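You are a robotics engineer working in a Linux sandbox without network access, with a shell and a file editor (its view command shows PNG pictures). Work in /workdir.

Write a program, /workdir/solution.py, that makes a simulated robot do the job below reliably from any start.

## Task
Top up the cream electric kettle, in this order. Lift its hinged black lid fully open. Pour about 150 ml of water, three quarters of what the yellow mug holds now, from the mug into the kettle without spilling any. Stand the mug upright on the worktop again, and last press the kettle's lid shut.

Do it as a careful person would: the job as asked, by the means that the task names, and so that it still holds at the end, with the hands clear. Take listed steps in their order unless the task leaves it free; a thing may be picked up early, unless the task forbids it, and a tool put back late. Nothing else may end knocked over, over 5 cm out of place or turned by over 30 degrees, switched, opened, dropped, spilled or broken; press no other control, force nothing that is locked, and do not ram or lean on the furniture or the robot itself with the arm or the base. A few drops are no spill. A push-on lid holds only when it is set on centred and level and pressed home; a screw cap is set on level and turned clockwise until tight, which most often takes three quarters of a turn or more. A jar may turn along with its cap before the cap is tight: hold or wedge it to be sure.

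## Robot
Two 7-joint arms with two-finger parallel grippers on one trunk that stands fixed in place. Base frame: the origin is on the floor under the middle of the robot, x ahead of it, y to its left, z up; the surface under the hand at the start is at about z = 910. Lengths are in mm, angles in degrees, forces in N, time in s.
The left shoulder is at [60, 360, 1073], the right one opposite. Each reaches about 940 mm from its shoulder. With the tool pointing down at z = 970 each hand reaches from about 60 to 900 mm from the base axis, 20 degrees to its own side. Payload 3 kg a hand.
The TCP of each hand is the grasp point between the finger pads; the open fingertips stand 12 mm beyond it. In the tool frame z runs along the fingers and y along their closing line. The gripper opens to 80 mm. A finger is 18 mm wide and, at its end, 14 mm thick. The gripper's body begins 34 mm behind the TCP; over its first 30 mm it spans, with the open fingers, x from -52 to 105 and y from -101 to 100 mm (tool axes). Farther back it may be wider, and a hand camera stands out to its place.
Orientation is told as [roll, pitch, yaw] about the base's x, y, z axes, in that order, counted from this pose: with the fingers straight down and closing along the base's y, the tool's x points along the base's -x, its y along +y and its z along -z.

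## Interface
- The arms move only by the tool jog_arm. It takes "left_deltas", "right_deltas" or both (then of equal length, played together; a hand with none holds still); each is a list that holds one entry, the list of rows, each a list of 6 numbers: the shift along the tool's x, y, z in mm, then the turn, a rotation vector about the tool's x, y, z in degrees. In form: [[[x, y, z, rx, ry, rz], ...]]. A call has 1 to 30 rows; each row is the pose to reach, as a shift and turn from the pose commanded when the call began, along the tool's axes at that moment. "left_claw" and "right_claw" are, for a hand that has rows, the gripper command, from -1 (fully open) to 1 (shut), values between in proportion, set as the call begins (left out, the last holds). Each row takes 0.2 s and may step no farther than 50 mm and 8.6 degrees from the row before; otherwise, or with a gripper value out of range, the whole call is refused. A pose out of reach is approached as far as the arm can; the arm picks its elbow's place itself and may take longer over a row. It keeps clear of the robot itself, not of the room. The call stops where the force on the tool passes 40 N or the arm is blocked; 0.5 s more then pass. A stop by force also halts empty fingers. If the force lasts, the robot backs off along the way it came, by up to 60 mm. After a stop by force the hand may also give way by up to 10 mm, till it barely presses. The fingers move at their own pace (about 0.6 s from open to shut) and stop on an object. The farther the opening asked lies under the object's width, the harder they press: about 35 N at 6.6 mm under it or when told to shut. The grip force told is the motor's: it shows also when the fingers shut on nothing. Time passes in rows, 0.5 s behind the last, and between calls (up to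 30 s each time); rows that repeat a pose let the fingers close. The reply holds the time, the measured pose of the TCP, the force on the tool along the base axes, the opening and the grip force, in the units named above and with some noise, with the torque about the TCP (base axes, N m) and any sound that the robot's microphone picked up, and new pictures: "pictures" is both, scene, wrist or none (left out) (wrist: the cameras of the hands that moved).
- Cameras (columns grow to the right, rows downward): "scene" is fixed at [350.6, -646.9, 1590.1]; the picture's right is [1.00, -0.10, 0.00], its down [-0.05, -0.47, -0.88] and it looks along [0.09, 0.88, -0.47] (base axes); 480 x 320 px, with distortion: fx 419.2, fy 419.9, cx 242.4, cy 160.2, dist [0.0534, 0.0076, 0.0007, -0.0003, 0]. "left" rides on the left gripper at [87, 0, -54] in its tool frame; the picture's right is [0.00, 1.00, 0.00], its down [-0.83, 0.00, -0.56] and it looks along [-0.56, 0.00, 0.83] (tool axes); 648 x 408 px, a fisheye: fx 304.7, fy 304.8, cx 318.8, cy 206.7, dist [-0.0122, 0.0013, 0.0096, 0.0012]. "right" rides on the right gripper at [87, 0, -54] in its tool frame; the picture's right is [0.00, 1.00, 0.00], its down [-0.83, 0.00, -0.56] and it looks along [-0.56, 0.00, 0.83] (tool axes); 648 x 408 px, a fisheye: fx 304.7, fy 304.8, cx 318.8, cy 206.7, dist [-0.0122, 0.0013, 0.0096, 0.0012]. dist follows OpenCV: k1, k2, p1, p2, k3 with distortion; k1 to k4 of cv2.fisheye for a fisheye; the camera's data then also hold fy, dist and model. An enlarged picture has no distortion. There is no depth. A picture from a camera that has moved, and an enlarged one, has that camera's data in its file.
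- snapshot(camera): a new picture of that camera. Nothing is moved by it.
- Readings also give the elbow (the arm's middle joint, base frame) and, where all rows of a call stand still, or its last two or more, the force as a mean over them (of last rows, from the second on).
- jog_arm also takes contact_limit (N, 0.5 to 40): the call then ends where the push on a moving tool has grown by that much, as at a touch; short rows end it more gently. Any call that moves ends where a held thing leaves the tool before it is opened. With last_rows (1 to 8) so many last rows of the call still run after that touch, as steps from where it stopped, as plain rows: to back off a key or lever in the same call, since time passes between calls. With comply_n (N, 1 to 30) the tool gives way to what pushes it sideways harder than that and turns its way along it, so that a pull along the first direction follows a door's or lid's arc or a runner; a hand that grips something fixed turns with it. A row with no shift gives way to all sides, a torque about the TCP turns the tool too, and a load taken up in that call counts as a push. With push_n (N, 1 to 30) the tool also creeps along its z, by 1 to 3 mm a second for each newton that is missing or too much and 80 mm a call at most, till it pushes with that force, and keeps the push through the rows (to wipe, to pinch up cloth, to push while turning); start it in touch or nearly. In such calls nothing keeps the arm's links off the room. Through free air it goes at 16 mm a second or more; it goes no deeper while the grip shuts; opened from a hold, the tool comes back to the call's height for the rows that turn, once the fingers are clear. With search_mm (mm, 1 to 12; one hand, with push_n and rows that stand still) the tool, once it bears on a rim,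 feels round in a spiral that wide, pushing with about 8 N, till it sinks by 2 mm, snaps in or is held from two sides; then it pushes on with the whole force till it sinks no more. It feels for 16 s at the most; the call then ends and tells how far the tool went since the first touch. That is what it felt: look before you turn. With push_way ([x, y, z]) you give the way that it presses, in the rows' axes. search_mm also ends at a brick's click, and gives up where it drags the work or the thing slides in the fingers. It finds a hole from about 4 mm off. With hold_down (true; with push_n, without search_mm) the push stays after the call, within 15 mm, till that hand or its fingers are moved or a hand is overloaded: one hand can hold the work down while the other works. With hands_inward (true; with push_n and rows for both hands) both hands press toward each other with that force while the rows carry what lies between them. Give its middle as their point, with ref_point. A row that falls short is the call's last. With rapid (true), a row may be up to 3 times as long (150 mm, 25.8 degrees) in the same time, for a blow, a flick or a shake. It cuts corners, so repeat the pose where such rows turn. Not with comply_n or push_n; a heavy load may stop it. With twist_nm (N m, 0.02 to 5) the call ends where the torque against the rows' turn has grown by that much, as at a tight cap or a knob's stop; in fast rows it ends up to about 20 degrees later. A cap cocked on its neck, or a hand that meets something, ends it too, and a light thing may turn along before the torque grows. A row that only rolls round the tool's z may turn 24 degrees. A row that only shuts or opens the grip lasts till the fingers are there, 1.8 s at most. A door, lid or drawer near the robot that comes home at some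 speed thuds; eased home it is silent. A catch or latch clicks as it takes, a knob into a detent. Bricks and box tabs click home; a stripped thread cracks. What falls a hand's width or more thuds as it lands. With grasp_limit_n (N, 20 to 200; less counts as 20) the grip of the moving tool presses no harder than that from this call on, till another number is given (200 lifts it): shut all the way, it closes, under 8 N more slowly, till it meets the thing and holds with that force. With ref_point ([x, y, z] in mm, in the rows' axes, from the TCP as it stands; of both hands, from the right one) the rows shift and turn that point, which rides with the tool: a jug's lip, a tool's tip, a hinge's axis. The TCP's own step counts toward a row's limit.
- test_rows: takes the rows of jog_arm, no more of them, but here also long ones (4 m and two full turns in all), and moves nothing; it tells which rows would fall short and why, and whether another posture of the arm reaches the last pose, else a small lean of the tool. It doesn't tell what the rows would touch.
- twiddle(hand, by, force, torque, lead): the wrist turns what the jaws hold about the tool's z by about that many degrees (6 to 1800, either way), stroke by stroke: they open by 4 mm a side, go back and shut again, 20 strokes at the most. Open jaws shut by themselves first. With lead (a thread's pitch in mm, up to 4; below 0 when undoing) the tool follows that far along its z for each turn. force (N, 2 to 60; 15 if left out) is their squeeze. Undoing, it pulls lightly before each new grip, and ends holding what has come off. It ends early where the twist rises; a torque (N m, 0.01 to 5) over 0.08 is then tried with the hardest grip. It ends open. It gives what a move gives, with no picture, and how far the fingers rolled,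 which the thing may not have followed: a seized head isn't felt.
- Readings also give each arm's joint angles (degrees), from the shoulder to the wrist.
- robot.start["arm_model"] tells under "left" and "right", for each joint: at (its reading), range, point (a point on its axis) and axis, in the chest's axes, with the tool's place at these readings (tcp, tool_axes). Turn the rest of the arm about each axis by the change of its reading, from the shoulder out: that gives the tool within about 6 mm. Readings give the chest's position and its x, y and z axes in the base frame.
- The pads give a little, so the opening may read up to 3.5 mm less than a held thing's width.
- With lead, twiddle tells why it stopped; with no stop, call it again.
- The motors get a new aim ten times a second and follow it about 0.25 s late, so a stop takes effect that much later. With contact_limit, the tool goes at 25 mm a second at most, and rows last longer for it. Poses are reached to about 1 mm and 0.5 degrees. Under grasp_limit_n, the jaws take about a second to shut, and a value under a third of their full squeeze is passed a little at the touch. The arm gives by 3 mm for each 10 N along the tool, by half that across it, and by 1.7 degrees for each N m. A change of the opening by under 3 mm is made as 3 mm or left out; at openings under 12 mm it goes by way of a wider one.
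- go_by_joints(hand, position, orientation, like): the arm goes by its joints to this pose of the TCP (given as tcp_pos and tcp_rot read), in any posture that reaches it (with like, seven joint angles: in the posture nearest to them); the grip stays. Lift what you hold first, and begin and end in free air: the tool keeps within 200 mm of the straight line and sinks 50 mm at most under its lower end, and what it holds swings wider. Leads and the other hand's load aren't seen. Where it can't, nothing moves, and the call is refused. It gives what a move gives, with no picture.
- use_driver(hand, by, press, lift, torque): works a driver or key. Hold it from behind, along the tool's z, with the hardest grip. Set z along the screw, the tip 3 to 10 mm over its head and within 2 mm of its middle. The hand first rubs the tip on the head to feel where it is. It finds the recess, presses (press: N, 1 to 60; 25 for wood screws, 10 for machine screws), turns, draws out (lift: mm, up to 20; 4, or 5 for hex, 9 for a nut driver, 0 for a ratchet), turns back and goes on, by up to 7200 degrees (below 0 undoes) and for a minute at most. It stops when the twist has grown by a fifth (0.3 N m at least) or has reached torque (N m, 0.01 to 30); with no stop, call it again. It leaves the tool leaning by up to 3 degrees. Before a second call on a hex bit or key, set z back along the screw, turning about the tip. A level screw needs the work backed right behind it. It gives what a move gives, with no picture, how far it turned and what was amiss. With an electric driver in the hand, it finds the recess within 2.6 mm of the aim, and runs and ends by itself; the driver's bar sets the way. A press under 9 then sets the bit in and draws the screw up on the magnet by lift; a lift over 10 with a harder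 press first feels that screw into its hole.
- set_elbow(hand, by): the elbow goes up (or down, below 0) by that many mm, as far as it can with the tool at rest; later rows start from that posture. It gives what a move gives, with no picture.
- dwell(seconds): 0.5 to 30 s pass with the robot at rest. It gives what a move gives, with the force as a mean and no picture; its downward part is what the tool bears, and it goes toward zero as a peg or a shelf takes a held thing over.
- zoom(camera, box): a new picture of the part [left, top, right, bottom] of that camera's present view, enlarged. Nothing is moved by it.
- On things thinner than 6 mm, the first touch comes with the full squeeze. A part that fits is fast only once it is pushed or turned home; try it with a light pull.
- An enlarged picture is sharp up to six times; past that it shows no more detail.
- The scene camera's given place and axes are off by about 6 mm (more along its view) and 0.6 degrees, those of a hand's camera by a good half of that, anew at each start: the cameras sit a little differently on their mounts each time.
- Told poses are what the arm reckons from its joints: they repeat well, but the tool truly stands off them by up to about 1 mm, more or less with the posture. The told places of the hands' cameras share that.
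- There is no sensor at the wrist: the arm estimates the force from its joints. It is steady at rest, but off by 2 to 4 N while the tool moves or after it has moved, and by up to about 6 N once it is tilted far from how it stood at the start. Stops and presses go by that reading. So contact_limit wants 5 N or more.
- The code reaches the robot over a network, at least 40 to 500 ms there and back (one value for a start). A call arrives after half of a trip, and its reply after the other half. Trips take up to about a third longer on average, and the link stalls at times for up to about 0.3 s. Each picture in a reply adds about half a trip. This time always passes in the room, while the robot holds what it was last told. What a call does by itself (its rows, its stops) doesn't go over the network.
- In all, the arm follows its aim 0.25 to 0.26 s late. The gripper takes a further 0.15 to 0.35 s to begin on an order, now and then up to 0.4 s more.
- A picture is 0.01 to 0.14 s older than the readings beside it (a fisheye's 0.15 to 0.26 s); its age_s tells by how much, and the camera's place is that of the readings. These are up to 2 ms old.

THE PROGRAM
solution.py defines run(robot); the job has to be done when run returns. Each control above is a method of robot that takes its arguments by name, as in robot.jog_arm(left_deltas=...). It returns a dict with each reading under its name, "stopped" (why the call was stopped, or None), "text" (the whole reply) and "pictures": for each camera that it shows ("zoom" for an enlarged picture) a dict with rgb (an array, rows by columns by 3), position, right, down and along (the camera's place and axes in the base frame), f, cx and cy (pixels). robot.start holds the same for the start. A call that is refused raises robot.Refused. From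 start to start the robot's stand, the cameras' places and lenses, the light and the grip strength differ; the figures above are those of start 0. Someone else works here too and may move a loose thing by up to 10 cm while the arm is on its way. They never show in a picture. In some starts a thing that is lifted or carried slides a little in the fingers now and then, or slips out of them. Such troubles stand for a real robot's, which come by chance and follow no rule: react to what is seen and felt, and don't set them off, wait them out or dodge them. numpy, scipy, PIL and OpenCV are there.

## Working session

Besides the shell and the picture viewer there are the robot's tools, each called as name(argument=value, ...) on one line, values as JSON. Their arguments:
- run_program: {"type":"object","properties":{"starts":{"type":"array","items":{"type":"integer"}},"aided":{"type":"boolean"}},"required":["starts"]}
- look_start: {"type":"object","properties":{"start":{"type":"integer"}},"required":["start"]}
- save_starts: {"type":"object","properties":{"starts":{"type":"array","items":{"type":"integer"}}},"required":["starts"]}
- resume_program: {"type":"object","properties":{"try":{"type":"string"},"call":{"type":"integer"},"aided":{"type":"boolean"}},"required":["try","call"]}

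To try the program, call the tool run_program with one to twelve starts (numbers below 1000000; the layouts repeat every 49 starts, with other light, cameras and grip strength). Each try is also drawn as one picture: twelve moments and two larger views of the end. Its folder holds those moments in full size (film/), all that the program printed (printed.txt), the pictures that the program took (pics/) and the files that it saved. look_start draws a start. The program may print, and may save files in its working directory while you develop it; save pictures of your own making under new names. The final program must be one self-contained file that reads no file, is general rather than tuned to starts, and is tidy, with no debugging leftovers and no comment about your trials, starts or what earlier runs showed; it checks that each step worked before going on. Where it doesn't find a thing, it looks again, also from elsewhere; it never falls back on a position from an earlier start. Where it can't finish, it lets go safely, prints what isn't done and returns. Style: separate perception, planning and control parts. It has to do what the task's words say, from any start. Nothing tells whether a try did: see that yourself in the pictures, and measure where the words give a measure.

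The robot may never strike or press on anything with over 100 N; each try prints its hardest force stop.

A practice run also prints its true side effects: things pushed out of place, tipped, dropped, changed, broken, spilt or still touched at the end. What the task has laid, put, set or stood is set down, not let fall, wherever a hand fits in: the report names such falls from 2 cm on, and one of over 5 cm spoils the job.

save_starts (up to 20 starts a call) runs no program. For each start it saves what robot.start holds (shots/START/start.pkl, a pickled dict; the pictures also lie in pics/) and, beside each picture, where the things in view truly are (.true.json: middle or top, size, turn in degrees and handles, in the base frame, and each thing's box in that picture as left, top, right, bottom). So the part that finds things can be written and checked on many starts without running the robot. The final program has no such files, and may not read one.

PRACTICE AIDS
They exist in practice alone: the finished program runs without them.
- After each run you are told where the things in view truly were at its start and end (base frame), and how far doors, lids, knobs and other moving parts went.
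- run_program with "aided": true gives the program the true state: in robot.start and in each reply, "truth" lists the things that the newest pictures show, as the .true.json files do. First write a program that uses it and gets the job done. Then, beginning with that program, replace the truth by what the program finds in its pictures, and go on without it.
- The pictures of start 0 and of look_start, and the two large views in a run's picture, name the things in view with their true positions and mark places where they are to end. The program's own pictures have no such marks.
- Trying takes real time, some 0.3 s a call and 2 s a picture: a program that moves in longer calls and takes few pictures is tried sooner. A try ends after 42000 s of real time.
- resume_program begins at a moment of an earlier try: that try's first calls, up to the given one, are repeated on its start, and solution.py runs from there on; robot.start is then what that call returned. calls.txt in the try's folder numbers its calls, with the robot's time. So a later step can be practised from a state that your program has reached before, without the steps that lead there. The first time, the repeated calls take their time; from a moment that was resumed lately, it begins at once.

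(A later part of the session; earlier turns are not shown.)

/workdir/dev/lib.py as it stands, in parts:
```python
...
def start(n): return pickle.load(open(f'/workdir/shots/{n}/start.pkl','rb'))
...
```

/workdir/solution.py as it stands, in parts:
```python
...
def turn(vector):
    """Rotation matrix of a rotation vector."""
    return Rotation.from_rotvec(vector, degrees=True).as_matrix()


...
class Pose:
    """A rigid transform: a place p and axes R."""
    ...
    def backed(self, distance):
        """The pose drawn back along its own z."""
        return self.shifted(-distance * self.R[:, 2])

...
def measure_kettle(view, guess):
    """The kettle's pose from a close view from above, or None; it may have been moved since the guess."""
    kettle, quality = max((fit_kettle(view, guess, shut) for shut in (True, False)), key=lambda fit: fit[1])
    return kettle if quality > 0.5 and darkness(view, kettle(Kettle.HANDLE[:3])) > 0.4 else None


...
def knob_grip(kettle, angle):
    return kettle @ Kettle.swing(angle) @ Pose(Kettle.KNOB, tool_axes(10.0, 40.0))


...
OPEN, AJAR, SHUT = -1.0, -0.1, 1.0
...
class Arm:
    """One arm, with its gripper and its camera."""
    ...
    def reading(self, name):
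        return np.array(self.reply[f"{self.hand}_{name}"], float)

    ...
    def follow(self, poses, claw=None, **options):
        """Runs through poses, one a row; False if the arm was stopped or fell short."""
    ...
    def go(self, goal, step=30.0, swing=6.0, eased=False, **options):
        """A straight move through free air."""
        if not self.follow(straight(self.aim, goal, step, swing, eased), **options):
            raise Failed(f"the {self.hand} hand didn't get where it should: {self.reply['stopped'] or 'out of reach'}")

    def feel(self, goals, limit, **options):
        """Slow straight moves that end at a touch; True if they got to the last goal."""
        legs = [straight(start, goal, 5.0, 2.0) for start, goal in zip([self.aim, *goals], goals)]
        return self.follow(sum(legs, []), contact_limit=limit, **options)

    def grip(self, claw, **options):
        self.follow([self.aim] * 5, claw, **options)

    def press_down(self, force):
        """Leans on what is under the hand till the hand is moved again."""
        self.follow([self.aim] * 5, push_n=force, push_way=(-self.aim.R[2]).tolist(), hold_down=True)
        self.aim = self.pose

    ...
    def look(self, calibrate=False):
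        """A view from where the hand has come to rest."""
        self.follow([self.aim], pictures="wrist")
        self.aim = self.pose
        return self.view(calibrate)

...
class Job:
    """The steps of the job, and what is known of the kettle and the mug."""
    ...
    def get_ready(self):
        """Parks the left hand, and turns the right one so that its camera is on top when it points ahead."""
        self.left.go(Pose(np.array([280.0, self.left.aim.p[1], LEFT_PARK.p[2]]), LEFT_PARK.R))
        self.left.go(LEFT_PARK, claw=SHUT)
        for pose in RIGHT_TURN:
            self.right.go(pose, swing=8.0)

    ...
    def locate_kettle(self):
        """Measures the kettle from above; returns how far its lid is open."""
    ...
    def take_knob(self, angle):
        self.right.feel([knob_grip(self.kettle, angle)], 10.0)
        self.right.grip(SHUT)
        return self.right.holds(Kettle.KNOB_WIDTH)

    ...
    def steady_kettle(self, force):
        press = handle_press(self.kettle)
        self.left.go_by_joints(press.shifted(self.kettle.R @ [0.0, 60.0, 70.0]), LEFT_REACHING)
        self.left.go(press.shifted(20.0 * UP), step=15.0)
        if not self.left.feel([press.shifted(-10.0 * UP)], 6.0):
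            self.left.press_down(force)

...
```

```bash
cd /workdir; cp dev/candidate1.py solution.py; md5sum solution.py; cat src/z_run.py; sed -n 1,75p src/e_plan.py; ls dev
```

```text
d6f51c32ff7af9a2adb6fdcf2af81e81  solution.py
def attempt(robot, step):
    """Runs a step; False, with the reason printed, if it fails."""
    try:
        step()
    except (Failed, robot.Refused) as trouble:
        print(f"Trouble: {trouble}.")
        return False
    return True


def achieve(robot, job, step):
    """Runs a step, and after a failure clears the hands and begins it afresh."""
    for _ in range(3):
        if attempt(robot, step):
            return True
        if not all([attempt(robot, job.clear_right_hand), attempt(robot, job.clear_left_hand)]):
            break
    return False


def run(robot):
    job = Job(robot)
    steps = [("bring the hands into place", job.get_ready), ("open the lid", job.open_lid),
             ("pour the water and stand the mug back", job.pour), ("shut the lid", job.shut_lid)]
    while steps and achieve(robot, job, steps[0][1]):
        steps.pop(0)
    undone = [name for name, _ in steps]
    if job.spilt:
        undone.append(f"spill nothing (about {job.spilt:.0f} ml were lost)")
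    if undone:
        print(f"Not done: {'; '.join(undone)}.")
    else:
        print(f"Done: about {job.fill - job.water:.0f} ml of the mug's {job.fill:.0f} ml poured, and the lid latched.")
# ======================================================================================
# Planning
# ======================================================================================

ASKED, SHARE, TOLERANCE = 150.0, 0.75, 15.0
KETTLE_YAW_RANGE = 40.0
LID_DOWN, LID_OPEN = 12.0, 74.0
LIFT = 120.0
LEFT_PARK = Pose(np.array([250.0, 400.0, 1330.0]), TOOL_DOWN)
RIGHT_TURN = [Pose(np.array([380.0, -200.0, 1300.0]), turn([0.0, 0.0, yaw]) @ TOOL_DOWN) for yaw in (90.0, 180.0)]
LOOKOUTS = [Pose(np.array([400.0, y, 1270.0]), tool_axes(0.0, 42.0)) for y in (-150.0, 0.0, -300.0)]

# Joints of the left arm, parked and reaching for the kettle, with its elbow out of the right arm's way.
LEFT_PARKED = np.array([22.0, -59.0, -11.0, 124.0, -11.0, 114.0, 10.0])
LEFT_REACHING = np.array([115.0, -30.0, -88.0, 108.0, 28.0, 51.0, -84.0])

# Joints of the right arm with its elbow out, in which the wrist tips the mug without a flip.
ELBOW_OUT = np.array([120.0, -53.0, -55.0, 149.0, -132.0, 94.0, -74.0])

# The mug in the tool frame as it is meant to be held; the mug's x is the way that the fingers point.
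MUG_HOLD = Pose(np.array([35.5, 0.0, 4.0]), np.array([[0.0, 0.0, 1.0], [0.0, -1.0, 0.0], [1.0, 0.0, 0.0]]))
HANDLE_AIM, HANDLE_RANGE = -58.0, (-68.0, -30.0)
LIP_AZIMUTH = 30.0

# By tilt: the way of the pour, and how far the lip is beyond and above the middle of the kettle's rim.
# This keeps the hand off the open lid and the mug's wet side over the opening.
POUR_PATH = np.array([[0.0, 30.0, -30.0, 104.0],
                      [12.0, 45.0, 0.0, 92.0],
                      [25.0, 57.0, 12.0, 80.0],
                      [32.0, 60.0, 18.0, 75.0],
                      [44.0, 60.0, 22.0, 68.0],
                      [60.0, 60.0, 20.0, 55.0],
                      [76.0, 60.0, 15.0, 30.0],
                      [88.0, 60.0, 12.0, 22.0]])
BRINK = 30.0
LEAD_IN = np.linspace(0.0, BRINK, 11)
FLOW_LAG = 5.0


def straight(start, goal, step, swing, eased=False):
    """Poses from start to goal, at most a step and a swing apart."""
    distance, angle = start.gap(goal)
    rows = max(distance / step, angle / swing, 1.0)
    shares = np.linspace(0.0, 1.0, int(np.ceil(rows * (np.pi / 2.0 if eased else 1.0))) + 1)[1:]
    if eased:
        shares = (1.0 - np.cos(np.pi * shares)) / 2.0
    vector = turn_vector(start.R.T @ goal.R)
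    return [Pose(start.p + s * (goal.p - start.p), start.R @ turn(s * vector)) for s in shares]


def kettle_view(place):
    return Pose(place + [-125.0, 0.0, 135.0], tool_axes(0.0, 42.0))


def kettle_front(kettle):
    """A way point from which the hand gets round the open lid."""
    return kettle @ Pose(np.array([-155.0, 60.0, 115.0]), tool_axes(-5.0, 40.0))


def knob_grip(kettle, angle):
    return kettle @ Kettle.swing(angle) @ Pose(Kettle.KNOB, tool_axes(10.0, 40.0))


def handle_press(kettle):
    """The left hand with its shut fingertips on top of the kettle's handle, camera underneath."""
    axes = tool_axes(-90.0, 35.0) @ turn([0.0, 0.0, 180.0])
    return kettle @ Pose(Kettle.HANDLE_TOP - axes @ [9.0, 0.0, 12.0], axes)


def mug_view(rim, heading):
    return Pose(rim - 45.0 * bearing(heading) + 80.0 * UP, tool_axes(heading, 35.0))


def mug_grip(rim, heading):
    return Pose.level(rim, heading) @ MUG_HOLD.inverse()
base.py
build.sh
candidate1.py
coll.py
e1.py
e2.py
e3.py
e4.py
e5.py
e6.py
geo.py
kin.py
lib.py
m1.png
m2.png
m_pad.py
mont.py
opt1.py
opt2.py
replay.py
spy.py
stress.py
t_c2.py
t_c3.py
t_c4.py
t_c5.py
t_c6.py
t_cal.py
t_close.py
t_find.py
t_ik.py
t_k.py
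t_k2.py
t_k3.py
t_k4.py
t_k5.py
t_k6.py
t_k7.py
t_kp.py
t_kp2.py
t_left.py
t_left2.py
t_left3.py
t_m3.py
t_pad.py
t_pad2.py
t_rim.py
t_seq.py
t_sw.py
t_w.py
t_w2.py
t_w3.py
tab.py
x_lift.py
x_recover.py
```

View /workdir/runs/022_start33/film.png

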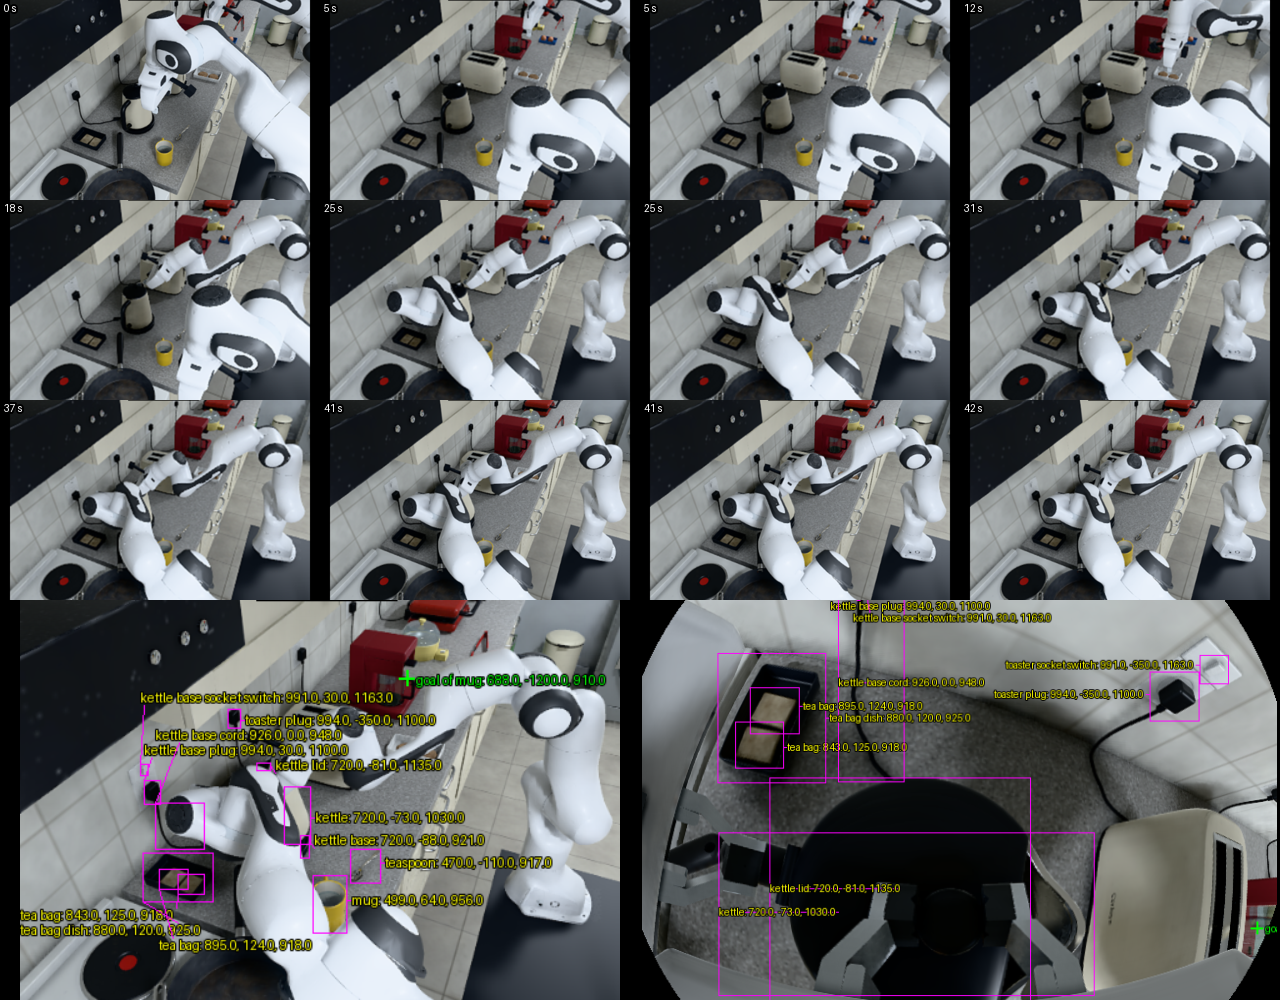

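```bash
cd /workdir; cat > dev/x_latch.py <<'EOF'


def run(robot):
    job = Job(robot)
    job.get_ready()
    job.locate_kettle()
    job.right.go(knob_grip(job.kettle, 0.0).backed(85.0), claw=AJAR)
    job.kettle = measure_kettle(job.right.look(), job.kettle.p)
    job.steady_kettle(30.0)
    job.take_knob(0.0)
    log = open('log.txt', 'w', buffering=1)
    f0 = job.right.reading('wrist_force')
    peak, tilt = 0, 0
    for a in np.arange(1.0, 15.1, 1.0):
        job.right.follow([knob_grip(job.kettle, a)] * 3)
        r = job.right.reply
        T = {t['name']: t for t in r['truth']}
        f = job.right.reading('wrist_force') - f0
        peak, tilt = max(peak, -f[2]), max(tilt, T['kettle']['tilt'])
        print(a, np.round(f, 1), r['right_torque'], r['right_tcp_pos'], 'L', r['left_tcp_pos'], r['left_wrist_force'], T['kettle lid']['now'], T['kettle']['centre'], T['kettle']['tilt'], 'click' in r['text'], file=log)
    print('peak', round(peak, 1), 'tilt', tilt, 'lid', T['kettle lid']['now'])
EOF
cat src/*.py dev/x_latch.py > solution.py
```

```text
(no output)
```

run_program(starts=[33,32,34,35,36,37,38,39], aided=true)

```text
start 33: the program ran to its end; ended at 62 s after 29 calls; force stops 0; side effects: kettle lid is still touched; kettle is still touched; picture: runs/024_start33/film.png
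truly, at the start (base frame, mm): kettle lid middle [719.0, -85.0, 1125.0], turned to -0.0 degrees (shut 0.0, open 82.0); mug middle [499.0, 64.0, 956.0], turned -60.0 degrees; kettle middle [720.0, -57.0, 1024.0], turned 90.0 degrees; cooker side unit worktop top [688.0, -1200.0, 910.0], turned -90.0 degrees; cooker hood high fan button middle [536.0, 305.0, 1683.0], slid to -0.0 (shut 0.0, open 2.0); cooker hood low fan button middle [536.0, 340.0, 1683.0], slid to -0.0 (shut 0.0, open 2.0); cooker hood light button middle [536.0, 390.0, 1683.0], slid to -0.0 (shut 0.0, open 2.0)
truly, at the end (base frame, mm): kettle lid middle [720.0, -83.0, 1139.0], turned to 14.1 degrees (shut 0.0, open 82.0); mug middle [499.0, 64.0, 956.0], turned -60.0 degrees; kettle middle [720.0, -57.0, 1024.0], turned 90.0 degrees; cooker side unit worktop top [688.0, -1200.0, 910.0], turned -90.0 degrees; kettle switch middle [817.0, -33.0, 948.0], turned to 0.0 degrees (shut 0.0, open 14.0); kettle base middle [720.0, -88.0, 922.0], turned 90.0 degrees; kettle base plug middle [994.0, 30.0, 1100.0], turned -90.0 degrees; kettle base socket switch middle [991.0, 30.0, 1163.0], turned to 10.0 degrees (shut -10.0, open 10.0); tea bag middle [843.0, 125.0, 918.0], turned -88.0 degrees; kettle base cord middle [926.0, 0.0, 948.0]; tea bag dish middle [880.0, 120.0, 925.0], turned -90.0 degrees; tea bag middle [895.0, 124.0, 918.0], turned -93.0 degrees; teaspoon middle [470.0, -110.0, 917.0], turned 80.0 degrees; toaster socket switch middle [991.0, -350.0, 1163.0], turned to 10.0 degrees (shut -10.0, open 10.0); toaster plug middle [994.0, -350.0, 1100.0], turned -90.0 degrees; toaster lever middle [701.0, -450.0, 1036.0], slid to -0.0 (shut 0.0, open 76.0)
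truly, parts that move: kettle lid turns from 0 (shut) to 82 (open) degrees: -0 at the start, -0 to 14.1 on the way, 14.1 at the end; cooker hood high fan button slides from 0 (shut) to 2 (open) mm: -0 at the start, -0 to -0 on the way, -0 at the end; cooker hood low fan button slides from 0 (shut) to 2 (open) mm: -0 at the start, -0 to -0 on the way, -0 at the end; cooker hood light button slides from 0 (shut) to 2 (open) mm: -0 at the start, -0 to -0 on the way, -0 at the end; kettle switch turns from 0 (shut) to 14 (open) degrees: 0 at the start, 0 to 0 on the way, 0 at the end; kettle base socket switch turns from -10 (shut) to 10 (open) degrees: 10 at the start, 10 to 10 on the way, 10 at the end; toaster lever slides from 0 (shut) to 76 (open) mm: -0 at the start, -0 to -0 on the way, -0 at the end; toaster socket switch turns from -10 (shut) to 10 (open) degrees: 10 at the start, 10 to 10 on the way, 10 at the end
peak 14.2 tilt 1 lid 14.1

start 32: the program ran to its end; ended at 53 s after 29 calls; force stops 0; side effects: kettle lid is still touched; kettle is still touched; picture: runs/024_start32/film.png
truly, at the start (base frame, mm): kettle lid middle [669.0, -85.0, 1125.0], turned to -0.0 degrees (shut 0.0, open 82.0); mug middle [449.0, 64.0, 956.0], turned -60.0 degrees; kettle middle [670.0, -57.0, 1024.0], turned 90.0 degrees; cooker side unit worktop top [638.0, -1200.0, 910.0], turned -90.0 degrees
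truly, at the end (base frame, mm): kettle lid middle [670.0, -83.0, 1138.0], turned to 13.6 degrees (shut 0.0, open 82.0); mug middle [449.0, 64.0, 956.0], turned -60.0 degrees; kettle middle [670.0, -57.0, 1024.0], turned 90.0 degrees; cooker side unit worktop top [638.0, -1200.0, 910.0], turned -90.0 degrees; kettle switch middle [767.0, -33.0, 948.0], turned to 0.0 degrees (shut 0.0, open 14.0); kettle base middle [670.0, -88.0, 922.0], turned 90.0 degrees; kettle base plug middle [944.0, 30.0, 1100.0], turned -90.0 degrees; tea bag middle [793.0, 125.0, 918.0], turned -88.0 degrees; kettle base socket switch middle [941.0, 30.0, 1163.0], turned to 10.0 degrees (shut -10.0, open 10.0); kettle base cord middle [876.0, 0.0, 948.0]; tea bag dish middle [830.0, 120.0, 925.0], turned -90.0 degrees; tea bag middle [845.0, 124.0, 918.0], turned -93.0 degrees; teaspoon middle [420.0, -110.0, 917.0], turned 80.0 degrees; toaster socket switch middle [941.0, -350.0, 1163.0], turned to 10.0 degrees (shut -10.0, open 10.0); toaster plug middle [944.0, -350.0, 1100.0], turned -90.0 degrees; toaster lever middle [651.0, -450.0, 1036.0], slid to -0.0 (shut 0.0, open 76.0)
truly, parts that move: kettle lid turns from 0 (shut) to 82 (open) degrees: -0 at the start, -0 to 13.6 on the way, 13.6 at the end; kettle switch turns from 0 (shut) to 14 (open) degrees: 0 at the start, 0 to 0 on the way, 0 at the end; kettle base socket switch turns from -10 (shut) to 10 (open) degrees: 10 at the start, 10 to 10 on the way, 10 at the end; toaster lever slides from 0 (shut) to 76 (open) mm: -0 at the start, -0 to -0 on the way, -0 at the end; toaster socket switch turns from -10 (shut) to 10 (open) degrees: 10 at the start, 10 to 10 on the way, 10 at the end; toaster cancel button slides from 0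 (shut) to 2 (open) mm: -0 at the start, -0 to -0 on the way, -0 at the end
peak 14.7 tilt 1 lid 13.6

start 34: the program ran to its end; ended at 49 s after 29 calls; force stops 0; side effects: kettle lid is still touched; kettle is still touched; picture: runs/024_start34/film.png
truly, at the start (base frame, mm): kettle lid middle [619.0, -85.0, 1125.0], turned to -0.0 degrees (shut 0.0, open 82.0); mug middle [399.0, 64.0, 956.0], turned -60.0 degrees; kettle middle [620.0, -57.0, 1024.0], turned 90.0 degrees; cooker side unit worktop top [588.0, -1200.0, 910.0], turned -90.0 degrees
truly, at the end (base frame, mm): kettle lid middle [619.0, -83.0, 1139.0], turned to 14.4 degrees (shut 0.0, open 82.0); mug middle [399.0, 64.0, 956.0], turned -60.0 degrees; kettle middle [620.0, -57.0, 1024.0], turned 90.0 degrees; cooker side unit worktop top [588.0, -1200.0, 910.0], turned -90.0 degrees; kettle switch middle [716.0, -34.0, 948.0], turned to 0.0 degrees (shut 0.0, open 14.0); kettle base middle [620.0, -88.0, 921.0], turned 90.0 degrees; kettle base plug middle [894.0, 30.0, 1100.0], turned -90.0 degrees; kettle base socket switch middle [891.0, 30.0, 1163.0], turned to 10.0 degrees (shut -10.0, open 10.0); tea bag middle [743.0, 125.0, 918.0], turned -88.0 degrees; kettle base cord middle [826.0, 0.0, 948.0]; tea bag dish middle [780.0, 120.0, 925.0], turned -90.0 degrees; tea bag middle [795.0, 124.0, 918.0], turned -93.0 degrees; teaspoon middle [370.0, -110.0, 917.0], turned 80.0 degrees; toaster socket switch middle [891.0, -350.0, 1163.0], turned to 10.0 degrees (shut -10.0, open 10.0); toaster plug middle [894.0, -350.0, 1100.0], turned -90.0 degrees; toaster lever middle [601.0, -450.0, 1036.0], slid to -0.0 (shut 0.0, open 76.0)
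truly, parts that move: kettle lid turns from 0 (shut) to 82 (open) degrees: -0 at the start, -0 to 14.4 on the way, 14.4 at the end; toaster lever slides from 0 (shut) to 76 (open) mm: -0 at the start, -0 to -0 on the way, -0 at the end; kettle switch turns from 0 (shut) to 14 (open) degrees: 0 at the start, 0 to 0 on the way, 0 at the end; kettle base socket switch turns from -10 (shut) to 10 (open) degrees: 10 at the start, 10 to 10 on the way, 10 at the end; toaster socket switch turns from -10 (shut) to 10 (open) degrees: 10 at the start, 10 to 10 on the way, 10 at the end; toaster cancel button slides from 0 (shut) to 2 (open) mm: -0 at the start, -0 to -0 on the way, -0 at the end
peak 7.9 tilt 0 lid 14.4

start 35: the program ran to its end; ended at 50 s after 29 calls; force stops 0; side effects: kettle lid is still touched; kettle is still touched; picture: runs/024_start35/film.png
truly, at the start (base frame, mm): kettle lid middle [669.0, -135.0, 1125.0], turned to -0.0 degrees (shut 0.0, open 82.0); mug middle [449.0, 14.0, 956.0], turned -60.0 degrees; kettle middle [670.0, -107.0, 1024.0], turned 90.0 degrees; cooker side unit worktop top [638.0, -1250.0, 910.0], turned -90.0 degrees; cooker hood high fan button middle [486.0, 255.0, 1683.0], slid to -0.0 (shut 0.0, open 2.0); cooker hood low fan button middle [486.0, 290.0, 1683.0], slid to -0.0 (shut 0.0, open 2.0); toaster lever middle [651.0, -500.0, 1036.0], slid to -0.0 (shut 0.0, open 76.0); cooker hood light button middle [486.0, 340.0, 1683.0], slid to -0.0 (shut 0.0, open 2.0); toaster middle [682.0, -500.0, 1005.0], turned -90.0 degrees
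truly, at the end (base frame, mm): kettle lid middle [669.0, -133.0, 1139.0], turned to 14.2 degrees (shut 0.0, open 82.0); mug middle [449.0, 14.0, 956.0], turned -60.0 degrees; kettle middle [670.0, -107.0, 1024.0], turned 90.0 degrees; kettle switch middle [767.0, -83.0, 948.0], turned to 0.0 degrees (shut 0.0, open 14.0); kettle base middle [670.0, -138.0, 922.0], turned 90.0 degrees; kettle base plug middle [944.0, -20.0, 1100.0], turned -90.0 degrees; kettle base socket switch middle [941.0, -20.0, 1163.0], turned to 10.0 degrees (shut -10.0, open 10.0); tea bag middle [793.0, 75.0, 918.0], turned -88.0 degrees; kettle base cord middle [876.0, -50.0, 948.0]; tea bag dish middle [830.0, 70.0, 925.0], turned -90.0 degrees; tea bag middle [845.0, 74.0, 918.0], turned -93.0 degrees; teaspoon middle [420.0, -160.0, 917.0], turned 80.0 degrees; toaster socket switch middle [941.0, -400.0, 1163.0], turned to 10.0 degrees (shut -10.0, open 10.0); toaster plug middle [944.0, -400.0, 1100.0], turned -90.0 degrees; toaster lever middle [651.0, -500.0, 1036.0], slid to -0.0 (shut 0.0, open 76.0); toaster middle [682.0, -500.0, 1005.0], turned -90.0 degrees
truly, parts that move: kettle lid turns from 0 (shut) to 82 (open) degrees: -0 at the start, -0 to 14.2 on the way, 14.2 at the end; cooker hood high fan button slides from 0 (shut) to 2 (open) mm: -0 at the start, -0 to -0 on the way, -0 at the end; cooker hood low fan button slides from 0 (shut) to 2 (open) mm: -0 at the start, -0 to -0 on the way, -0 at the end; toaster lever slides from 0 (shut) to 76 (open) mm: -0 at the start, -0 to -0 on the way, -0 at the end; cooker hood light button slides from 0 (shut) to 2 (open) mm: -0 at the start, -0 to -0 on the way, -0 at the end; kettle switch turns from 0 (shut) to 14 (open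) degrees: 0 at the start, 0 to 0 on the way, 0 at the end; kettle base socket switch turns from -10 (shut) to 10 (open) degrees: 10 at the start, 10 to 10 on the way, 10 at the end; toaster socket switch turns from -10 (shut) to 10 (open) degrees: 10 at the start, 10 to 10 on the way, 10 at the end
peak 12.1 tilt 0 lid 14.2

start 36: the program ran to its end; ended at 51 s after 29 calls; force stops 0; side effects: kettle lid is still touched; kettle is still touched; picture: runs/024_start36/film.png
truly, at the start (base frame, mm): kettle lid middle [669.0, -85.0, 1125.0], turned to -0.0 degrees (shut 0.0, open 82.0); mug middle [449.0, 64.0, 956.0], turned -60.0 degrees; kettle middle [670.0, -57.0, 1024.0], turned 90.0 degrees; cooker side unit worktop top [638.0, -1200.0, 910.0], turned -90.0 degrees
truly, at the end (base frame, mm): kettle lid middle [670.0, -83.0, 1138.0], turned to 13.6 degrees (shut 0.0, open 82.0); mug middle [449.0, 64.0, 956.0], turned -60.0 degrees; kettle middle [670.0, -57.0, 1024.0], turned 90.0 degrees; cooker side unit worktop top [638.0, -1200.0, 910.0], turned -90.0 degrees; kettle switch middle [767.0, -33.0, 948.0], turned to 0.0 degrees (shut 0.0, open 14.0); kettle base middle [670.0, -88.0, 922.0], turned 90.0 degrees; kettle base plug middle [944.0, 30.0, 1100.0], turned -90.0 degrees; kettle base socket switch middle [941.0, 30.0, 1163.0], turned to 10.0 degrees (shut -10.0, open 10.0); tea bag middle [793.0, 125.0, 918.0], turned -88.0 degrees; kettle base cord middle [876.0, 0.0, 948.0]; tea bag dish middle [830.0, 120.0, 925.0], turned -90.0 degrees; tea bag middle [845.0, 124.0, 918.0], turned -93.0 degrees; teaspoon middle [420.0, -110.0, 917.0], turned 80.0 degrees; toaster socket switch middle [941.0, -350.0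, 1163.0], turned to 10.0 degrees (shut -10.0, open 10.0); toaster plug middle [944.0, -350.0, 1100.0], turned -90.0 degrees; toaster lever middle [651.0, -450.0, 1036.0], slid to -0.0 (shut 0.0, open 76.0)
truly, parts that move: kettle lid turns from 0 (shut) to 82 (open) degrees: -0 at the start, -0 to 13.6 on the way, 13.6 at the end; kettle switch turns from 0 (shut) to 14 (open) degrees: 0 at the start, 0 to 0 on the way, 0 at the end; kettle base socket switch turns from -10 (shut) to 10 (open) degrees: 10 at the start, 10 to 10 on the way, 10 at the end; toaster lever slides from 0 (shut) to 76 (open) mm: -0 at the start, -0 to -0 on the way, -0 at the end; toaster socket switch turns from -10 (shut) to 10 (open) degrees: 10 at the start, 10 to 10 on the way, 10 at the end; toaster cancel button slides from 0 (shut) to 2 (open) mm: -0 at the start, -0 to -0 on the way, -0 at the end
peak 9.0 tilt 0 lid 13.6

start 37: the program ran to its end; ended at 56 s after 29 calls; force stops 0; side effects: kettle lid is still touched; kettle is still touched; picture: runs/024_start37/film.png
truly, at the start (base frame, mm): kettle lid middle [619.0, -85.0, 1125.0], turned to -0.0 degrees (shut 0.0, open 82.0); mug middle [399.0, 64.0, 956.0], turned -60.0 degrees; kettle middle [620.0, -57.0, 1024.0], turned 90.0 degrees
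truly, at the end (base frame, mm): kettle lid middle [619.0, -83.0, 1138.0], turned to 13.5 degrees (shut 0.0, open 82.0); mug middle [399.0, 64.0, 956.0], turned -60.0 degrees; kettle middle [620.0, -57.0, 1024.0], turned 89.0 degrees; kettle switch middle [717.0, -34.0, 948.0], turned to 0.0 degrees (shut 0.0, open 14.0); kettle base middle [620.0, -88.0, 922.0], turned 90.0 degrees; kettle base plug middle [894.0, 30.0, 1100.0], turned -90.0 degrees; kettle base socket switch middle [891.0, 30.0, 1163.0], turned to 10.0 degrees (shut -10.0, open 10.0); tea bag middle [743.0, 125.0, 918.0], turned -88.0 degrees; kettle base cord middle [826.0, 0.0, 948.0]; tea bag dish middle [780.0, 120.0, 925.0], turned -90.0 degrees; tea bag middle [795.0, 124.0, 918.0], turned -93.0 degrees; teaspoon middle [370.0, -110.0, 917.0], turned 80.0 degrees; toaster socket switch middle [891.0, -350.0, 1163.0], turned to 10.0 degrees (shut -10.0, open 10.0); toaster plug middle [894.0, -350.0, 1100.0], turned -90.0 degrees; toaster lever middle [601.0, -450.0, 1036.0], slid to -0.0 (shut 0.0, open 76.0); toaster middle [632.0, -450.0, 1005.0], turned -90.0 degrees
truly, parts that move: kettle lid turns from 0 (shut) to 82 (open) degrees: -0 at the start, -0 to 13.5 on the way, 13.5 at the end; toaster lever slides from 0 (shut) to 76 (open) mm: -0 at the start, -0 to -0 on the way, -0 at the end; kettle switch turns from 0 (shut) to 14 (open) degrees: 0 at the start, 0 to 0 on the way, 0 at the end; kettle base socket switch turns from -10 (shut) to 10 (open) degrees: 10 at the start, 10 to 10 on the way, 10 at the end; toaster socket switch turns from -10 (shut) to 10 (open) degrees: 10 at the start, 10 to 10 on the way, 10 at the end; toaster cancel button slides from 0 (shut) to 2 (open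) mm: -0 at the start, -0 to -0 on the way, -0 at the end
peak 10.0 tilt 0 lid 13.5

start 38: the program ran to its end; ended at 51 s after 29 calls; force stops 0; side effects: kettle lid is still touched; kettle is still touched; picture: runs/024_start38/film.png
truly, at the start (base frame, mm): kettle lid middle [669.0, -135.0, 1125.0], turned to -0.0 degrees (shut 0.0, open 82.0); mug middle [449.0, 14.0, 956.0], turned -60.0 degrees; kettle middle [670.0, -107.0, 1024.0], turned 90.0 degrees; cooker side unit worktop top [638.0, -1250.0, 910.0], turned -90.0 degrees; cooker hood high fan button middle [486.0, 255.0, 1683.0], slid to -0.0 (shut 0.0, open 2.0); cooker hood low fan button middle [486.0, 290.0, 1683.0], slid to -0.0 (shut 0.0, open 2.0)
truly, at the end (base frame, mm): kettle lid middle [669.0, -133.0, 1139.0], turned to 14.3 degrees (shut 0.0, open 82.0); mug middle [449.0, 14.0, 956.0], turned -60.0 degrees; kettle middle [670.0, -107.0, 1024.0], turned 90.0 degrees; cooker side unit worktop top [638.0, -1250.0, 910.0], turned -90.0 degrees; kettle switch middle [766.0, -83.0, 948.0], turned to 0.0 degrees (shut 0.0, open 14.0); kettle base middle [670.0, -138.0, 922.0], turned 90.0 degrees; kettle base plug middle [944.0, -20.0, 1100.0], turned -90.0 degrees; kettle base socket switch middle [941.0, -20.0, 1163.0], turned to 10.0 degrees (shut -10.0, open 10.0); tea bag middle [793.0, 75.0, 918.0], turned -88.0 degrees; kettle base cord middle [876.0, -50.0, 948.0]; tea bag dish middle [830.0, 70.0, 925.0], turned -90.0 degrees; tea bag middle [845.0, 74.0, 918.0], turned -93.0 degrees; teaspoon middle [420.0, -160.0, 917.0], turned 80.0 degrees; toaster socket switch middle [941.0, -400.0, 1163.0], turned to 10.0 degrees (shut -10.0, open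 10.0); toaster plug middle [944.0, -400.0, 1100.0], turned -90.0 degrees; toaster lever middle [651.0, -500.0, 1036.0], slid to -0.0 (shut 0.0, open 76.0)
truly, parts that move: kettle lid turns from 0 (shut) to 82 (open) degrees: -0 at the start, -0 to 14.3 on the way, 14.3 at the end; cooker hood high fan button slides from 0 (shut) to 2 (open) mm: -0 at the start, -0 to -0 on the way, -0 at the end; cooker hood low fan button slides from 0 (shut) to 2 (open) mm: -0 at the start, -0 to -0 on the way, -0 at the end; kettle switch turns from 0 (shut) to 14 (open) degrees: 0 at the start, 0 to 0 on the way, 0 at the end; kettle base socket switch turns from -10 (shut) to 10 (open) degrees: 10 at the start, 10 to 10 on the way, 10 at the end; toaster lever slides from 0 (shut) to 76 (open) mm: -0 at the start, -0 to -0 on the way, -0 at the end; toaster socket switch turns from -10 (shut) to 10 (open) degrees: 10 at the start, 10 to 10 on the way, 10 at the end; toaster cancel button slides from 0 (shut) to 2 (open) mm: -0 at the start, -0 to -0 on the way, -0 at the end
peak 5.7 tilt 0 lid 14.3

start 39: the program ran to its end; ended at 53 s after 29 calls; force stops 0; side effects: kettle lid is still touched; kettle is still touched; picture: runs/024_start39/film.png
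truly, at the start (base frame, mm): kettle lid middle [669.0, -85.0, 1125.0], turned to -0.0 degrees (shut 0.0, open 82.0); mug middle [449.0, 64.0, 956.0], turned -60.0 degrees; kettle middle [670.0, -57.0, 1024.0], turned 90.0 degrees; cooker side unit worktop top [638.0, -1200.0, 910.0], turned -90.0 degrees
truly, at the end (base frame, mm): kettle lid middle [670.0, -83.0, 1138.0], turned to 13.6 degrees (shut 0.0, open 82.0); mug middle [449.0, 64.0, 956.0], turned -60.0 degrees; kettle middle [670.0, -57.0, 1024.0], turned 90.0 degrees; cooker side unit worktop top [638.0, -1200.0, 910.0], turned -90.0 degrees; kettle switch middle [767.0, -32.0, 948.0], turned to 0.0 degrees (shut 0.0, open 14.0); kettle base middle [670.0, -88.0, 922.0], turned 90.0 degrees; kettle base plug middle [944.0, 30.0, 1100.0], turned -90.0 degrees; kettle base socket switch middle [941.0, 30.0, 1163.0], turned to 10.0 degrees (shut -10.0, open 10.0); tea bag middle [793.0, 125.0, 918.0], turned -88.0 degrees; kettle base cord middle [876.0, 0.0, 948.0]; tea bag dish middle [830.0, 120.0, 925.0], turned -90.0 degrees; tea bag middle [845.0, 124.0, 918.0], turned -93.0 degrees; teaspoon middle [420.0, -110.0, 917.0], turned 80.0 degrees; toaster socket switch middle [941.0, -350.0, 1163.0], turned to 10.0 degrees (shut -10.0, open 10.0); toaster plug middle [944.0, -350.0, 1100.0], turned -90.0 degrees; toaster lever middle [651.0, -450.0, 1036.0], slid to -0.0 (shut 0.0, open 76.0)
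truly, parts that move: kettle lid turns from 0 (shut) to 82 (open) degrees: -0 at the start, -0 to 13.6 on the way, 13.6 at the end; kettle switch turns from 0 (shut) to 14 (open) degrees: 0 at the start, 0 to 0 on the way, 0 at the end; kettle base socket switch turns from -10 (shut) to 10 (open) degrees: 10 at the start, 10 to 10 on the way, 10 at the end; toaster lever slides from 0 (shut) to 76 (open) mm: -0 at the start, -0 to -0 on the way, -0 at the end; toaster socket switch turns from -10 (shut) to 10 (open) degrees: 10 at the start, 10 to 10 on the way, 10 at the end; toaster cancel button slides from 0 (shut) to 2 (open) mm: -0 at the start, -0 to -0 on the way, -0 at the end
peak 16.5 tilt 1 lid 13.6
```

```bash
cd /workdir; cp dev/candidate1.py solution.py; for s in 33 32 39 35; do echo == $s; head -13 runs/024_start$s/log.txt | tr -d ' ' ; done; for s in 34 36 37 38; do echo == $s; cut -d']' -f1 runs/024_start$s/log.txt | tr '\n' ' '; echo; done
```

```text
== 33
1.0[-2.7-2.6-3.4][0.61,0.01,0.11][719.9,-100.5,1149.0]L[718.3,3.1,1130.9][-2.7,3.4,29.3]0.1[720.0,-56.0,1024.0]0False
2.0[-1.7-3.2-6.3][0.44,-0.01,0.07][720.1,-100.0,1149.1]L[718.4,3.3,1130.9][-2.8,4.1,29.8]0.1[720.0,-56.0,1024.0]0False
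3.0[-2.1-3.-10.6][0.26,-0.27,0.16][720.9,-99.0,1150.1]L[718.6,3.9,1130.7][-3.7,5.8,29.7]0.1[721.0,-56.0,1024.0]1False
4.0[-1.1-1.7-14.2][0.29,-0.29,0.08][721.3,-98.6,1150.5]L[718.7,4.2,1130.7][-4.0,6.4,29.8]0.2[721.0,-56.0,1024.0]1False
5.0[-1.5-2.8-3.][0.16,-0.36,-0.03][720.7,-99.0,1155.7]L[718.3,2.1,1130.7][-1.9,2.0,28.9]4.6[721.0,-57.0,1024.0]0False
6.0[-2.2-3.7-0.6][0.31,-0.31,0.03][720.3,-98.7,1156.8]L[718.4,2.0,1130.7][-1.4,1.7,29.0]5.5[720.0,-57.0,1024.0]0False
7.0[-0.6-4.-0.6][0.24,-0.42,-0.03][720.3,-98.0,1157.7]L[718.3,2.2,1130.7][-2.0,2.4,29.1]6.2[720.0,-57.0,1024.0]0False
8.0[-0.9-4.50.9][0.43,-0.21,0.08][720.3,-97.4,1159.3]L[718.4,2.4,1130.7][-1.6,2.5,28.9]7.2[720.0,-57.0,1024.0]0False
9.0[-1.9-3.7-0.3][0.37,-0.36,0.04][720.4,-96.8,1160.6]L[718.4,2.2,1130.7][-1.5,2.1,28.8]8.5[720.0,-57.0,1024.0]0False
10.0[-2.2-4.8-0.6][0.39,-0.24,0.15][720.2,-96.1,1161.8]L[718.4,2.3,1130.7][-1.7,2.4,29.0]9.3[720.0,-57.0,1024.0]0False
11.0[-2.5-4.10.2][0.38,-0.16,0.28][720.1,-95.8,1162.6]L[718.4,2.1,1130.7][-1.7,2.3,29.0]10.2[720.0,-57.0,1024.0]0False
12.0[-1.-3.20.5][0.47,-0.19,-0.01][720.0,-95.1,1163.9]L[718.4,2.1,1130.7][-1.5,2.0,29.0]11.2[720.0,-57.0,1024.0]0False
13.0[-1.2-4.81.][0.28,-0.23,0.1][719.9,-94.3,1164.8]L[718.4,2.2,1130.7][-1.6,2.2,29.0]12.0[720.0,-57.0,1024.0]0False
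== 32
1.0[0.10.2-2.][0.22,0.32,0.11][669.5,-100.4,1148.9]L[667.8,3.7,1131.7][-1.0,3.6,31.2]0.0[670.0,-56.0,1024.0]0False
2.0[0.1-0.3-6.2][0.37,0.28,0.21][669.9,-99.6,1149.4]L[667.9,4.2,1131.6][-0.8,4.0,31.3]0.1[670.0,-56.0,1024.0]0False
3.0[-0.40.6-9.7][0.33,0.3,0.29][670.1,-98.8,1149.7]L[668.3,4.9,1131.9][-0.8,5.0,30.1]0.1[670.0,-56.0,1024.0]0False
4.0[-0.90.9-14.7][0.44,-0.02,0.39][670.6,-98.1,1150.4]L[668.4,5.3,1131.8][-1.6,5.9,30.1]0.2[671.0,-56.0,1024.0]1False
5.0[-0.6-1.4-5.4][-0.15,0.15,0.44][670.7,-98.5,1154.7]L[667.9,3.3,1131.8][-0.3,0.9,29.3]4.0[671.0,-57.0,1024.0]0False
6.0[1.3-1.8-4.1][-0.01,0.08,0.27][669.8,-98.2,1155.3]L[667.8,3.3,1131.7][-0.7,1.1,29.3]4.5[670.0,-57.0,1024.0]0False
7.0[2.-2.4-4.1][0.07,0.09,0.28][670.3,-97.4,1157.0]L[667.7,3.4,1131.7][-0.9,1.4,29.5]5.8[671.0,-57.0,1024.0]0False
8.0[2.2-2.8-3.7][0.12,0.11,0.32][670.1,-97.1,1157.9]L[667.8,3.4,1131.7][-0.8,1.2,29.4]6.5[670.0,-57.0,1024.0]0False
9.0[1.6-1.6-3.6][0.02,0.12,0.25][669.7,-96.4,1159.3]L[667.9,3.3,1131.8][-0.3,0.8,29.5]7.8[670.0,-57.0,1024.0]0False
10.0[1.6-2.2-2.5][-0.04,0.14,0.26][670.0,-95.9,1160.3]L[667.8,3.4,1131.7][-0.7,1.2,29.3]8.5[670.0,-57.0,1024.0]0False
11.0[2.3-0.8-2.2][-0.09,0.18,0.1][669.8,-95.3,1161.6]L[667.9,3.1,1131.8][-0.2,0.8,28.8]9.8[670.0,-57.0,1024.0]0False
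12.0[2.9-1.9-2.6][0.09,0.26,0.4][670.0,-94.9,1163.0]L[667.8,3.1,1131.8][-0.1,0.5,29.0]10.8[670.0,-57.0,1024.0]0False
13.0[3.2-1.8-2.6][0.03,0.23,0.38][669.9,-94.3,1163.8]L[667.8,3.1,1131.8][-0.2,0.9,28.9]11.5[670.0,-57.0,1024.0]0False
== 39
1.0[-2.5-2.7-2.9][-0.01,-0.06,-0.2][669.6,-100.5,1149.2]L[670.8,4.0,1131.4][-0.4,0.9,29.2]0.0[670.0,-56.0,1024.0]0False
2.0[-0.6-3.3-6.3][0.03,-0.04,0.03][670.0,-100.3,1149.5]L[670.9,4.0,1131.3][-0.8,1.3,29.3]0.1[670.0,-56.0,1024.0]0False
3.0[0.5-5.3-10.8][0.12,-0.06,0.11][670.4,-99.4,1150.2]L[671.0,4.9,1131.3][-1.7,3.5,29.6]0.1[671.0,-56.0,1024.0]1False
4.0[-0.1-2.-16.5][0.0,-0.19,0.02][670.8,-99.3,1150.5]L[671.0,4.9,1131.3][-1.9,3.3,29.4]0.2[671.0,-56.0,1024.0]1False
5.0[1.4-2.3-16.][-0.14,0.09,-0.14][671.2,-98.0,1150.9]L[671.1,5.7,1131.3][-1.2,4.4,29.4]0.2[671.0,-56.0,1024.0]1False
6.0[3.1-4.3-6.6][-0.18,-0.34,-0.17][670.3,-98.9,1156.1]L[670.5,3.3,1131.5][1.1,-0.1,28.4]4.8[671.0,-57.0,1024.0]0False
7.0[2.5-4.3-4.3][-0.16,-0.2,-0.27][670.4,-98.3,1157.5]L[670.6,3.2,1131.5][1.6,-0.6,28.3]5.8[671.0,-57.0,1024.0]0False
8.0[1.5-4.6-1.8][-0.16,-0.19,-0.38][669.9,-97.3,1158.4]L[670.5,3.8,1131.4][0.8,0.2,28.1]6.5[670.0,-57.0,1024.0]0False
9.0[2.-7.1-3.2][0.03,-0.18,-0.19][670.2,-96.8,1159.5]L[670.5,3.7,1131.4][1.2,-0.1,28.3]7.4[671.0,-57.0,1024.0]0False
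10.0[2.-6.6-2.2][0.06,0.1,-0.22][670.1,-96.6,1160.7]L[670.5,3.5,1131.4][1.3,-0.5,28.3]8.4[671.0,-57.0,1024.0]0False
11.0[1.6-7.2-5.][0.03,-0.15,-0.12][670.0,-95.6,1161.8]L[670.6,3.5,1131.5][1.6,-0.6,28.2]9.4[671.0,-57.0,1024.0]0False
12.0[3.3-7.1-4.3][-0.05,0.02,-0.32][669.8,-94.9,1163.3]L[670.5,3.6,1131.4][0.6,0.4,28.6]10.3[670.0,-57.0,1024.0]0False
13.0[4.2-5.6-2.7][0.02,0.06,-0.41][669.9,-94.7,1164.4]L[670.6,3.1,1131.5][1.5,-0.9,28.5]11.4[670.0,-57.0,1024.0]0False
== 35
1.0[0.30.2-2.7][0.28,0.09,-0.32][670.3,-149.7,1149.1]L[669.6,-46.3,1131.4][-2.9,3.0,29.4]0.1[670.0,-106.0,1024.0]0False
2.0[1.41.6-7.7][0.2,0.13,-0.43][670.5,-149.0,1149.8]L[669.6,-45.7,1131.4][-3.3,3.5,29.6]0.1[670.0,-106.0,1024.0]0False
3.0[-0.32.3-12.1][0.23,0.0,-0.4][670.7,-148.4,1150.0]L[669.7,-45.2,1131.3][-3.6,4.4,29.7]0.2[670.0,-106.0,1024.0]0False
4.0[0.1-0.5-5.5][-0.23,0.09,-0.17][670.3,-148.7,1153.5]L[669.5,-46.6,1131.4][-2.2,0.5,29.4]3.3[670.0,-107.0,1024.0]0False
5.0[-0.4-0.6-5.4][-0.26,0.0,-0.15][670.3,-148.1,1154.5]L[669.7,-46.3,1131.4][-2.3,1.0,29.1]4.0[670.0,-107.0,1024.0]0False
6.0[-0.20.-5.8][-0.27,-0.08,-0.52][670.7,-147.7,1156.0]L[669.6,-46.4,1131.4][-2.5,0.9,28.8]5.1[670.0,-107.0,1024.0]0False
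7.0[-0.80.1-5.2][-0.15,-0.06,-0.42][670.0,-147.3,1157.1]L[669.6,-46.6,1131.4][-2.7,0.6,28.8]6.1[670.0,-107.0,1024.0]0False
8.0[-0.1-0.7-5.3][-0.25,-0.15,-0.52][670.3,-146.3,1158.3]L[669.7,-46.3,1131.4][-2.3,1.1,28.5]7.0[670.0,-107.0,1024.0]0False
9.0[1.40.4-5.9][-0.26,-0.13,-0.62][670.2,-146.0,1159.7]L[669.7,-46.5,1131.4][-2.0,0.5,28.6]8.1[670.0,-107.0,1024.0]0False
10.0[2.5-0.4-5.4][-0.3,-0.1,-0.53][669.9,-145.2,1160.9]L[669.8,-46.4,1131.4][-1.9,0.8,28.7]9.2[670.0,-107.0,1024.0]0False
11.0[2.8-0.3-5.6][-0.25,-0.12,-0.46][670.1,-144.5,1161.8]L[669.8,-46.4,1131.4][-1.9,0.8,28.7]10.0[670.0,-107.0,1024.0]0False
12.0[2.3-0.9-5.9][-0.36,-0.09,-0.57][670.1,-143.9,1163.3]L[669.8,-46.2,1131.4][-2.2,1.5,28.7]11.0[670.0,-106.0,1024.0]0False
13.0[3.9-1.6-5.4][-0.2,-0.03,-0.51][669.9,-143.6,1164.3]L[669.7,-46.6,1131.4][-1.9,0.8,28.6]12.1[670.0,-107.0,1024.0]0False
== 34
1.0 [-0.5  0.7 -3.3 2.0 [ 0.7 -0.2 -7.9 3.0 [-0.2 -1.4 -4.4 4.0 [ 0.9 -0.7 -3.4 5.0 [ 2.5 -0.7 -3.1 6.0 [ 3.2 -0.1 -3.8 7.0 [ 3.3  0.2 -3.8 8.0 [ 2.2  0.2 -3.2 9.0 [ 2.6  0.9 -3.3 10.0 [ 1.9 -0.2 -2.2 11.0 [ 2.4  1.3 -3.5 12.0 [ 1.9  1.7 -3.6 13.0 [ 2.4  1.2 -4.3 14.0 [ 1.8  0.5 -4.1 15.0 [ 3.2  1.2 -3.6 
== 36
1.0 [-2.4 -0.5 -5.  2.0 [-1.7  1.2 -9.  3.0 [-2.2  0.2 -3.8 4.0 [-1.9  0.2 -2.7 5.0 [ 2.4  1.3 -3.5 6.0 [ 3.1  2.2 -2.9 7.0 [ 2.5  1.3 -5.5 8.0 [ 0.1  1.4 -3.2 9.0 [ 4.8  1.3 -4.  10.0 [ 3.1  0.4 -3.3 11.0 [ 2.8  0.9 -6.2 12.0 [ 2.8  0.5 -4.  13.0 [ 3.   0.  -3.3 14.0 [ 0.  -1.6 -3.1 15.0 [ 4.6  0.4 -4.7 
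== 37
1.0 [ 0.2  0.7 -2.9 2.0 [-2.8  0.1 -6.8 3.0 [ -1.4  -0.5 -10.  4.0 [ 2.3 -0.8 -2.8 5.0 [ 2.9 -0.8  0.4 6.0 [ 1.9 -1.5  0.  7.0 [ 1.9 -0.9 -0.5 8.0 [ 0.  -0.3 -0.6 9.0 [-0.1 -2.6 -1.2 10.0 [ 4.3 -1.5  0.2 11.0 [ 2.7 -3.1 -1.5 12.0 [ 3.  -3.2 -1.  13.0 [ 0.4 -3.4 -1.3 14.0 [ 2.3 -2.1 -0.6 15.0 [ 3.9 -0.2 -1.3 
== 38
1.0 [ 1.1 -0.4 -1.8 2.0 [-0.2 -0.6 -5.7 3.0 [-0.4 -1.7 -2.8 4.0 [ 0.4 -2.3 -3.9 5.0 [ 0.4 -1.6 -2.5 6.0 [ 0.3 -2.3 -4.  7.0 [ 0.  -2.2 -4.5 8.0 [ 0.8 -0.1 -4.8 9.0 [ 1.1 -2.2 -3.4 10.0 [ 0.1 -3.  -3.3 11.0 [ 1.1 -2.5 -3.1 12.0 [ 1.8 -3.  -4.2 13.0 [ 1.7 -1.6 -4.3 14.0 [ 1.  -3.1 -3.9 15.0 [ 1.4 -2.5 -3.9 
```

```bash
cd /workdir; cat > dev/x_latch2.py <<'EOF'


def run(robot):
    left, right = Arm(robot, 'left'), Arm(robot, 'right')
    T = {t['name']: t for t in robot.start['truth']}
    c = T['kettle']['centre']
    kettle = Pose(np.array([c[0], c[1] - 31.0, 1122.0]), np.eye(3))
    log = open('log.txt', 'w', buffering=1)
    slack = right.reading('wrist_force')
    def state(tag):
        r = right.reply
        T = {t['name']: t for t in r['truth']}
        print(tag, 'F', np.round(right.reading('wrist_force') - slack, 1), 'M', r['right_torque'], 'w', r['right_grip_width'], 'L', r['left_tcp_pos'], r['left_wrist_force'], 'lid', T['kettle lid']['now'], T['kettle']['centre'], T['kettle']['tilt'], 'click' in r['text'], r['stopped'] and r['stopped'][:60], file=log)
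        return T['kettle lid']['now']
    def pose(a, twist, lean):
        s = min(a / 3.0, 1.0)
        g = knob_grip(kettle, a)
        return Pose(g.p + [0.0, s * lean, 0.0], turn([-s * twist, 0.0, 0.0]) @ g.R)
    right.feel([knob_grip(kettle, 0.0)], 10.0)
    right.grip(SHUT)
    for twist, lean in ((0, 0), (5, 0), (0, 3), (5, 3), (0, -3)):
        for L in (6.0, 10.0, 14.0, 18.0, 22.0, 26.0, 30.0):
            left.press_down(L)
            right.follow([pose(a, twist, lean) for a in [*range(1, 11), 10, 10]])
            lid = state(f'twist {twist} lean {lean} L {L}')
            right.follow([pose(a, twist, lean) for a in range(9, -1, -1)])
            if lid > 2:
                right.feel([knob_grip(kettle, -4.0)], 20.0)
                state('   shut')
                right.grip(AJAR)
                right.go(knob_grip(kettle, 0.0))
                right.grip(SHUT)
                break
            state('   back')
EOF
cat src/*.py dev/x_latch2.py > solution.py; sed -n 9,13p runs/024_start39/calls.txt
```

```text
9 21.8 s go_by_joints
10 23.6 s jog_arm
11 25.3 s jog_arm
12 26.9 s jog_arm
13 31.0 s jog_arm
```

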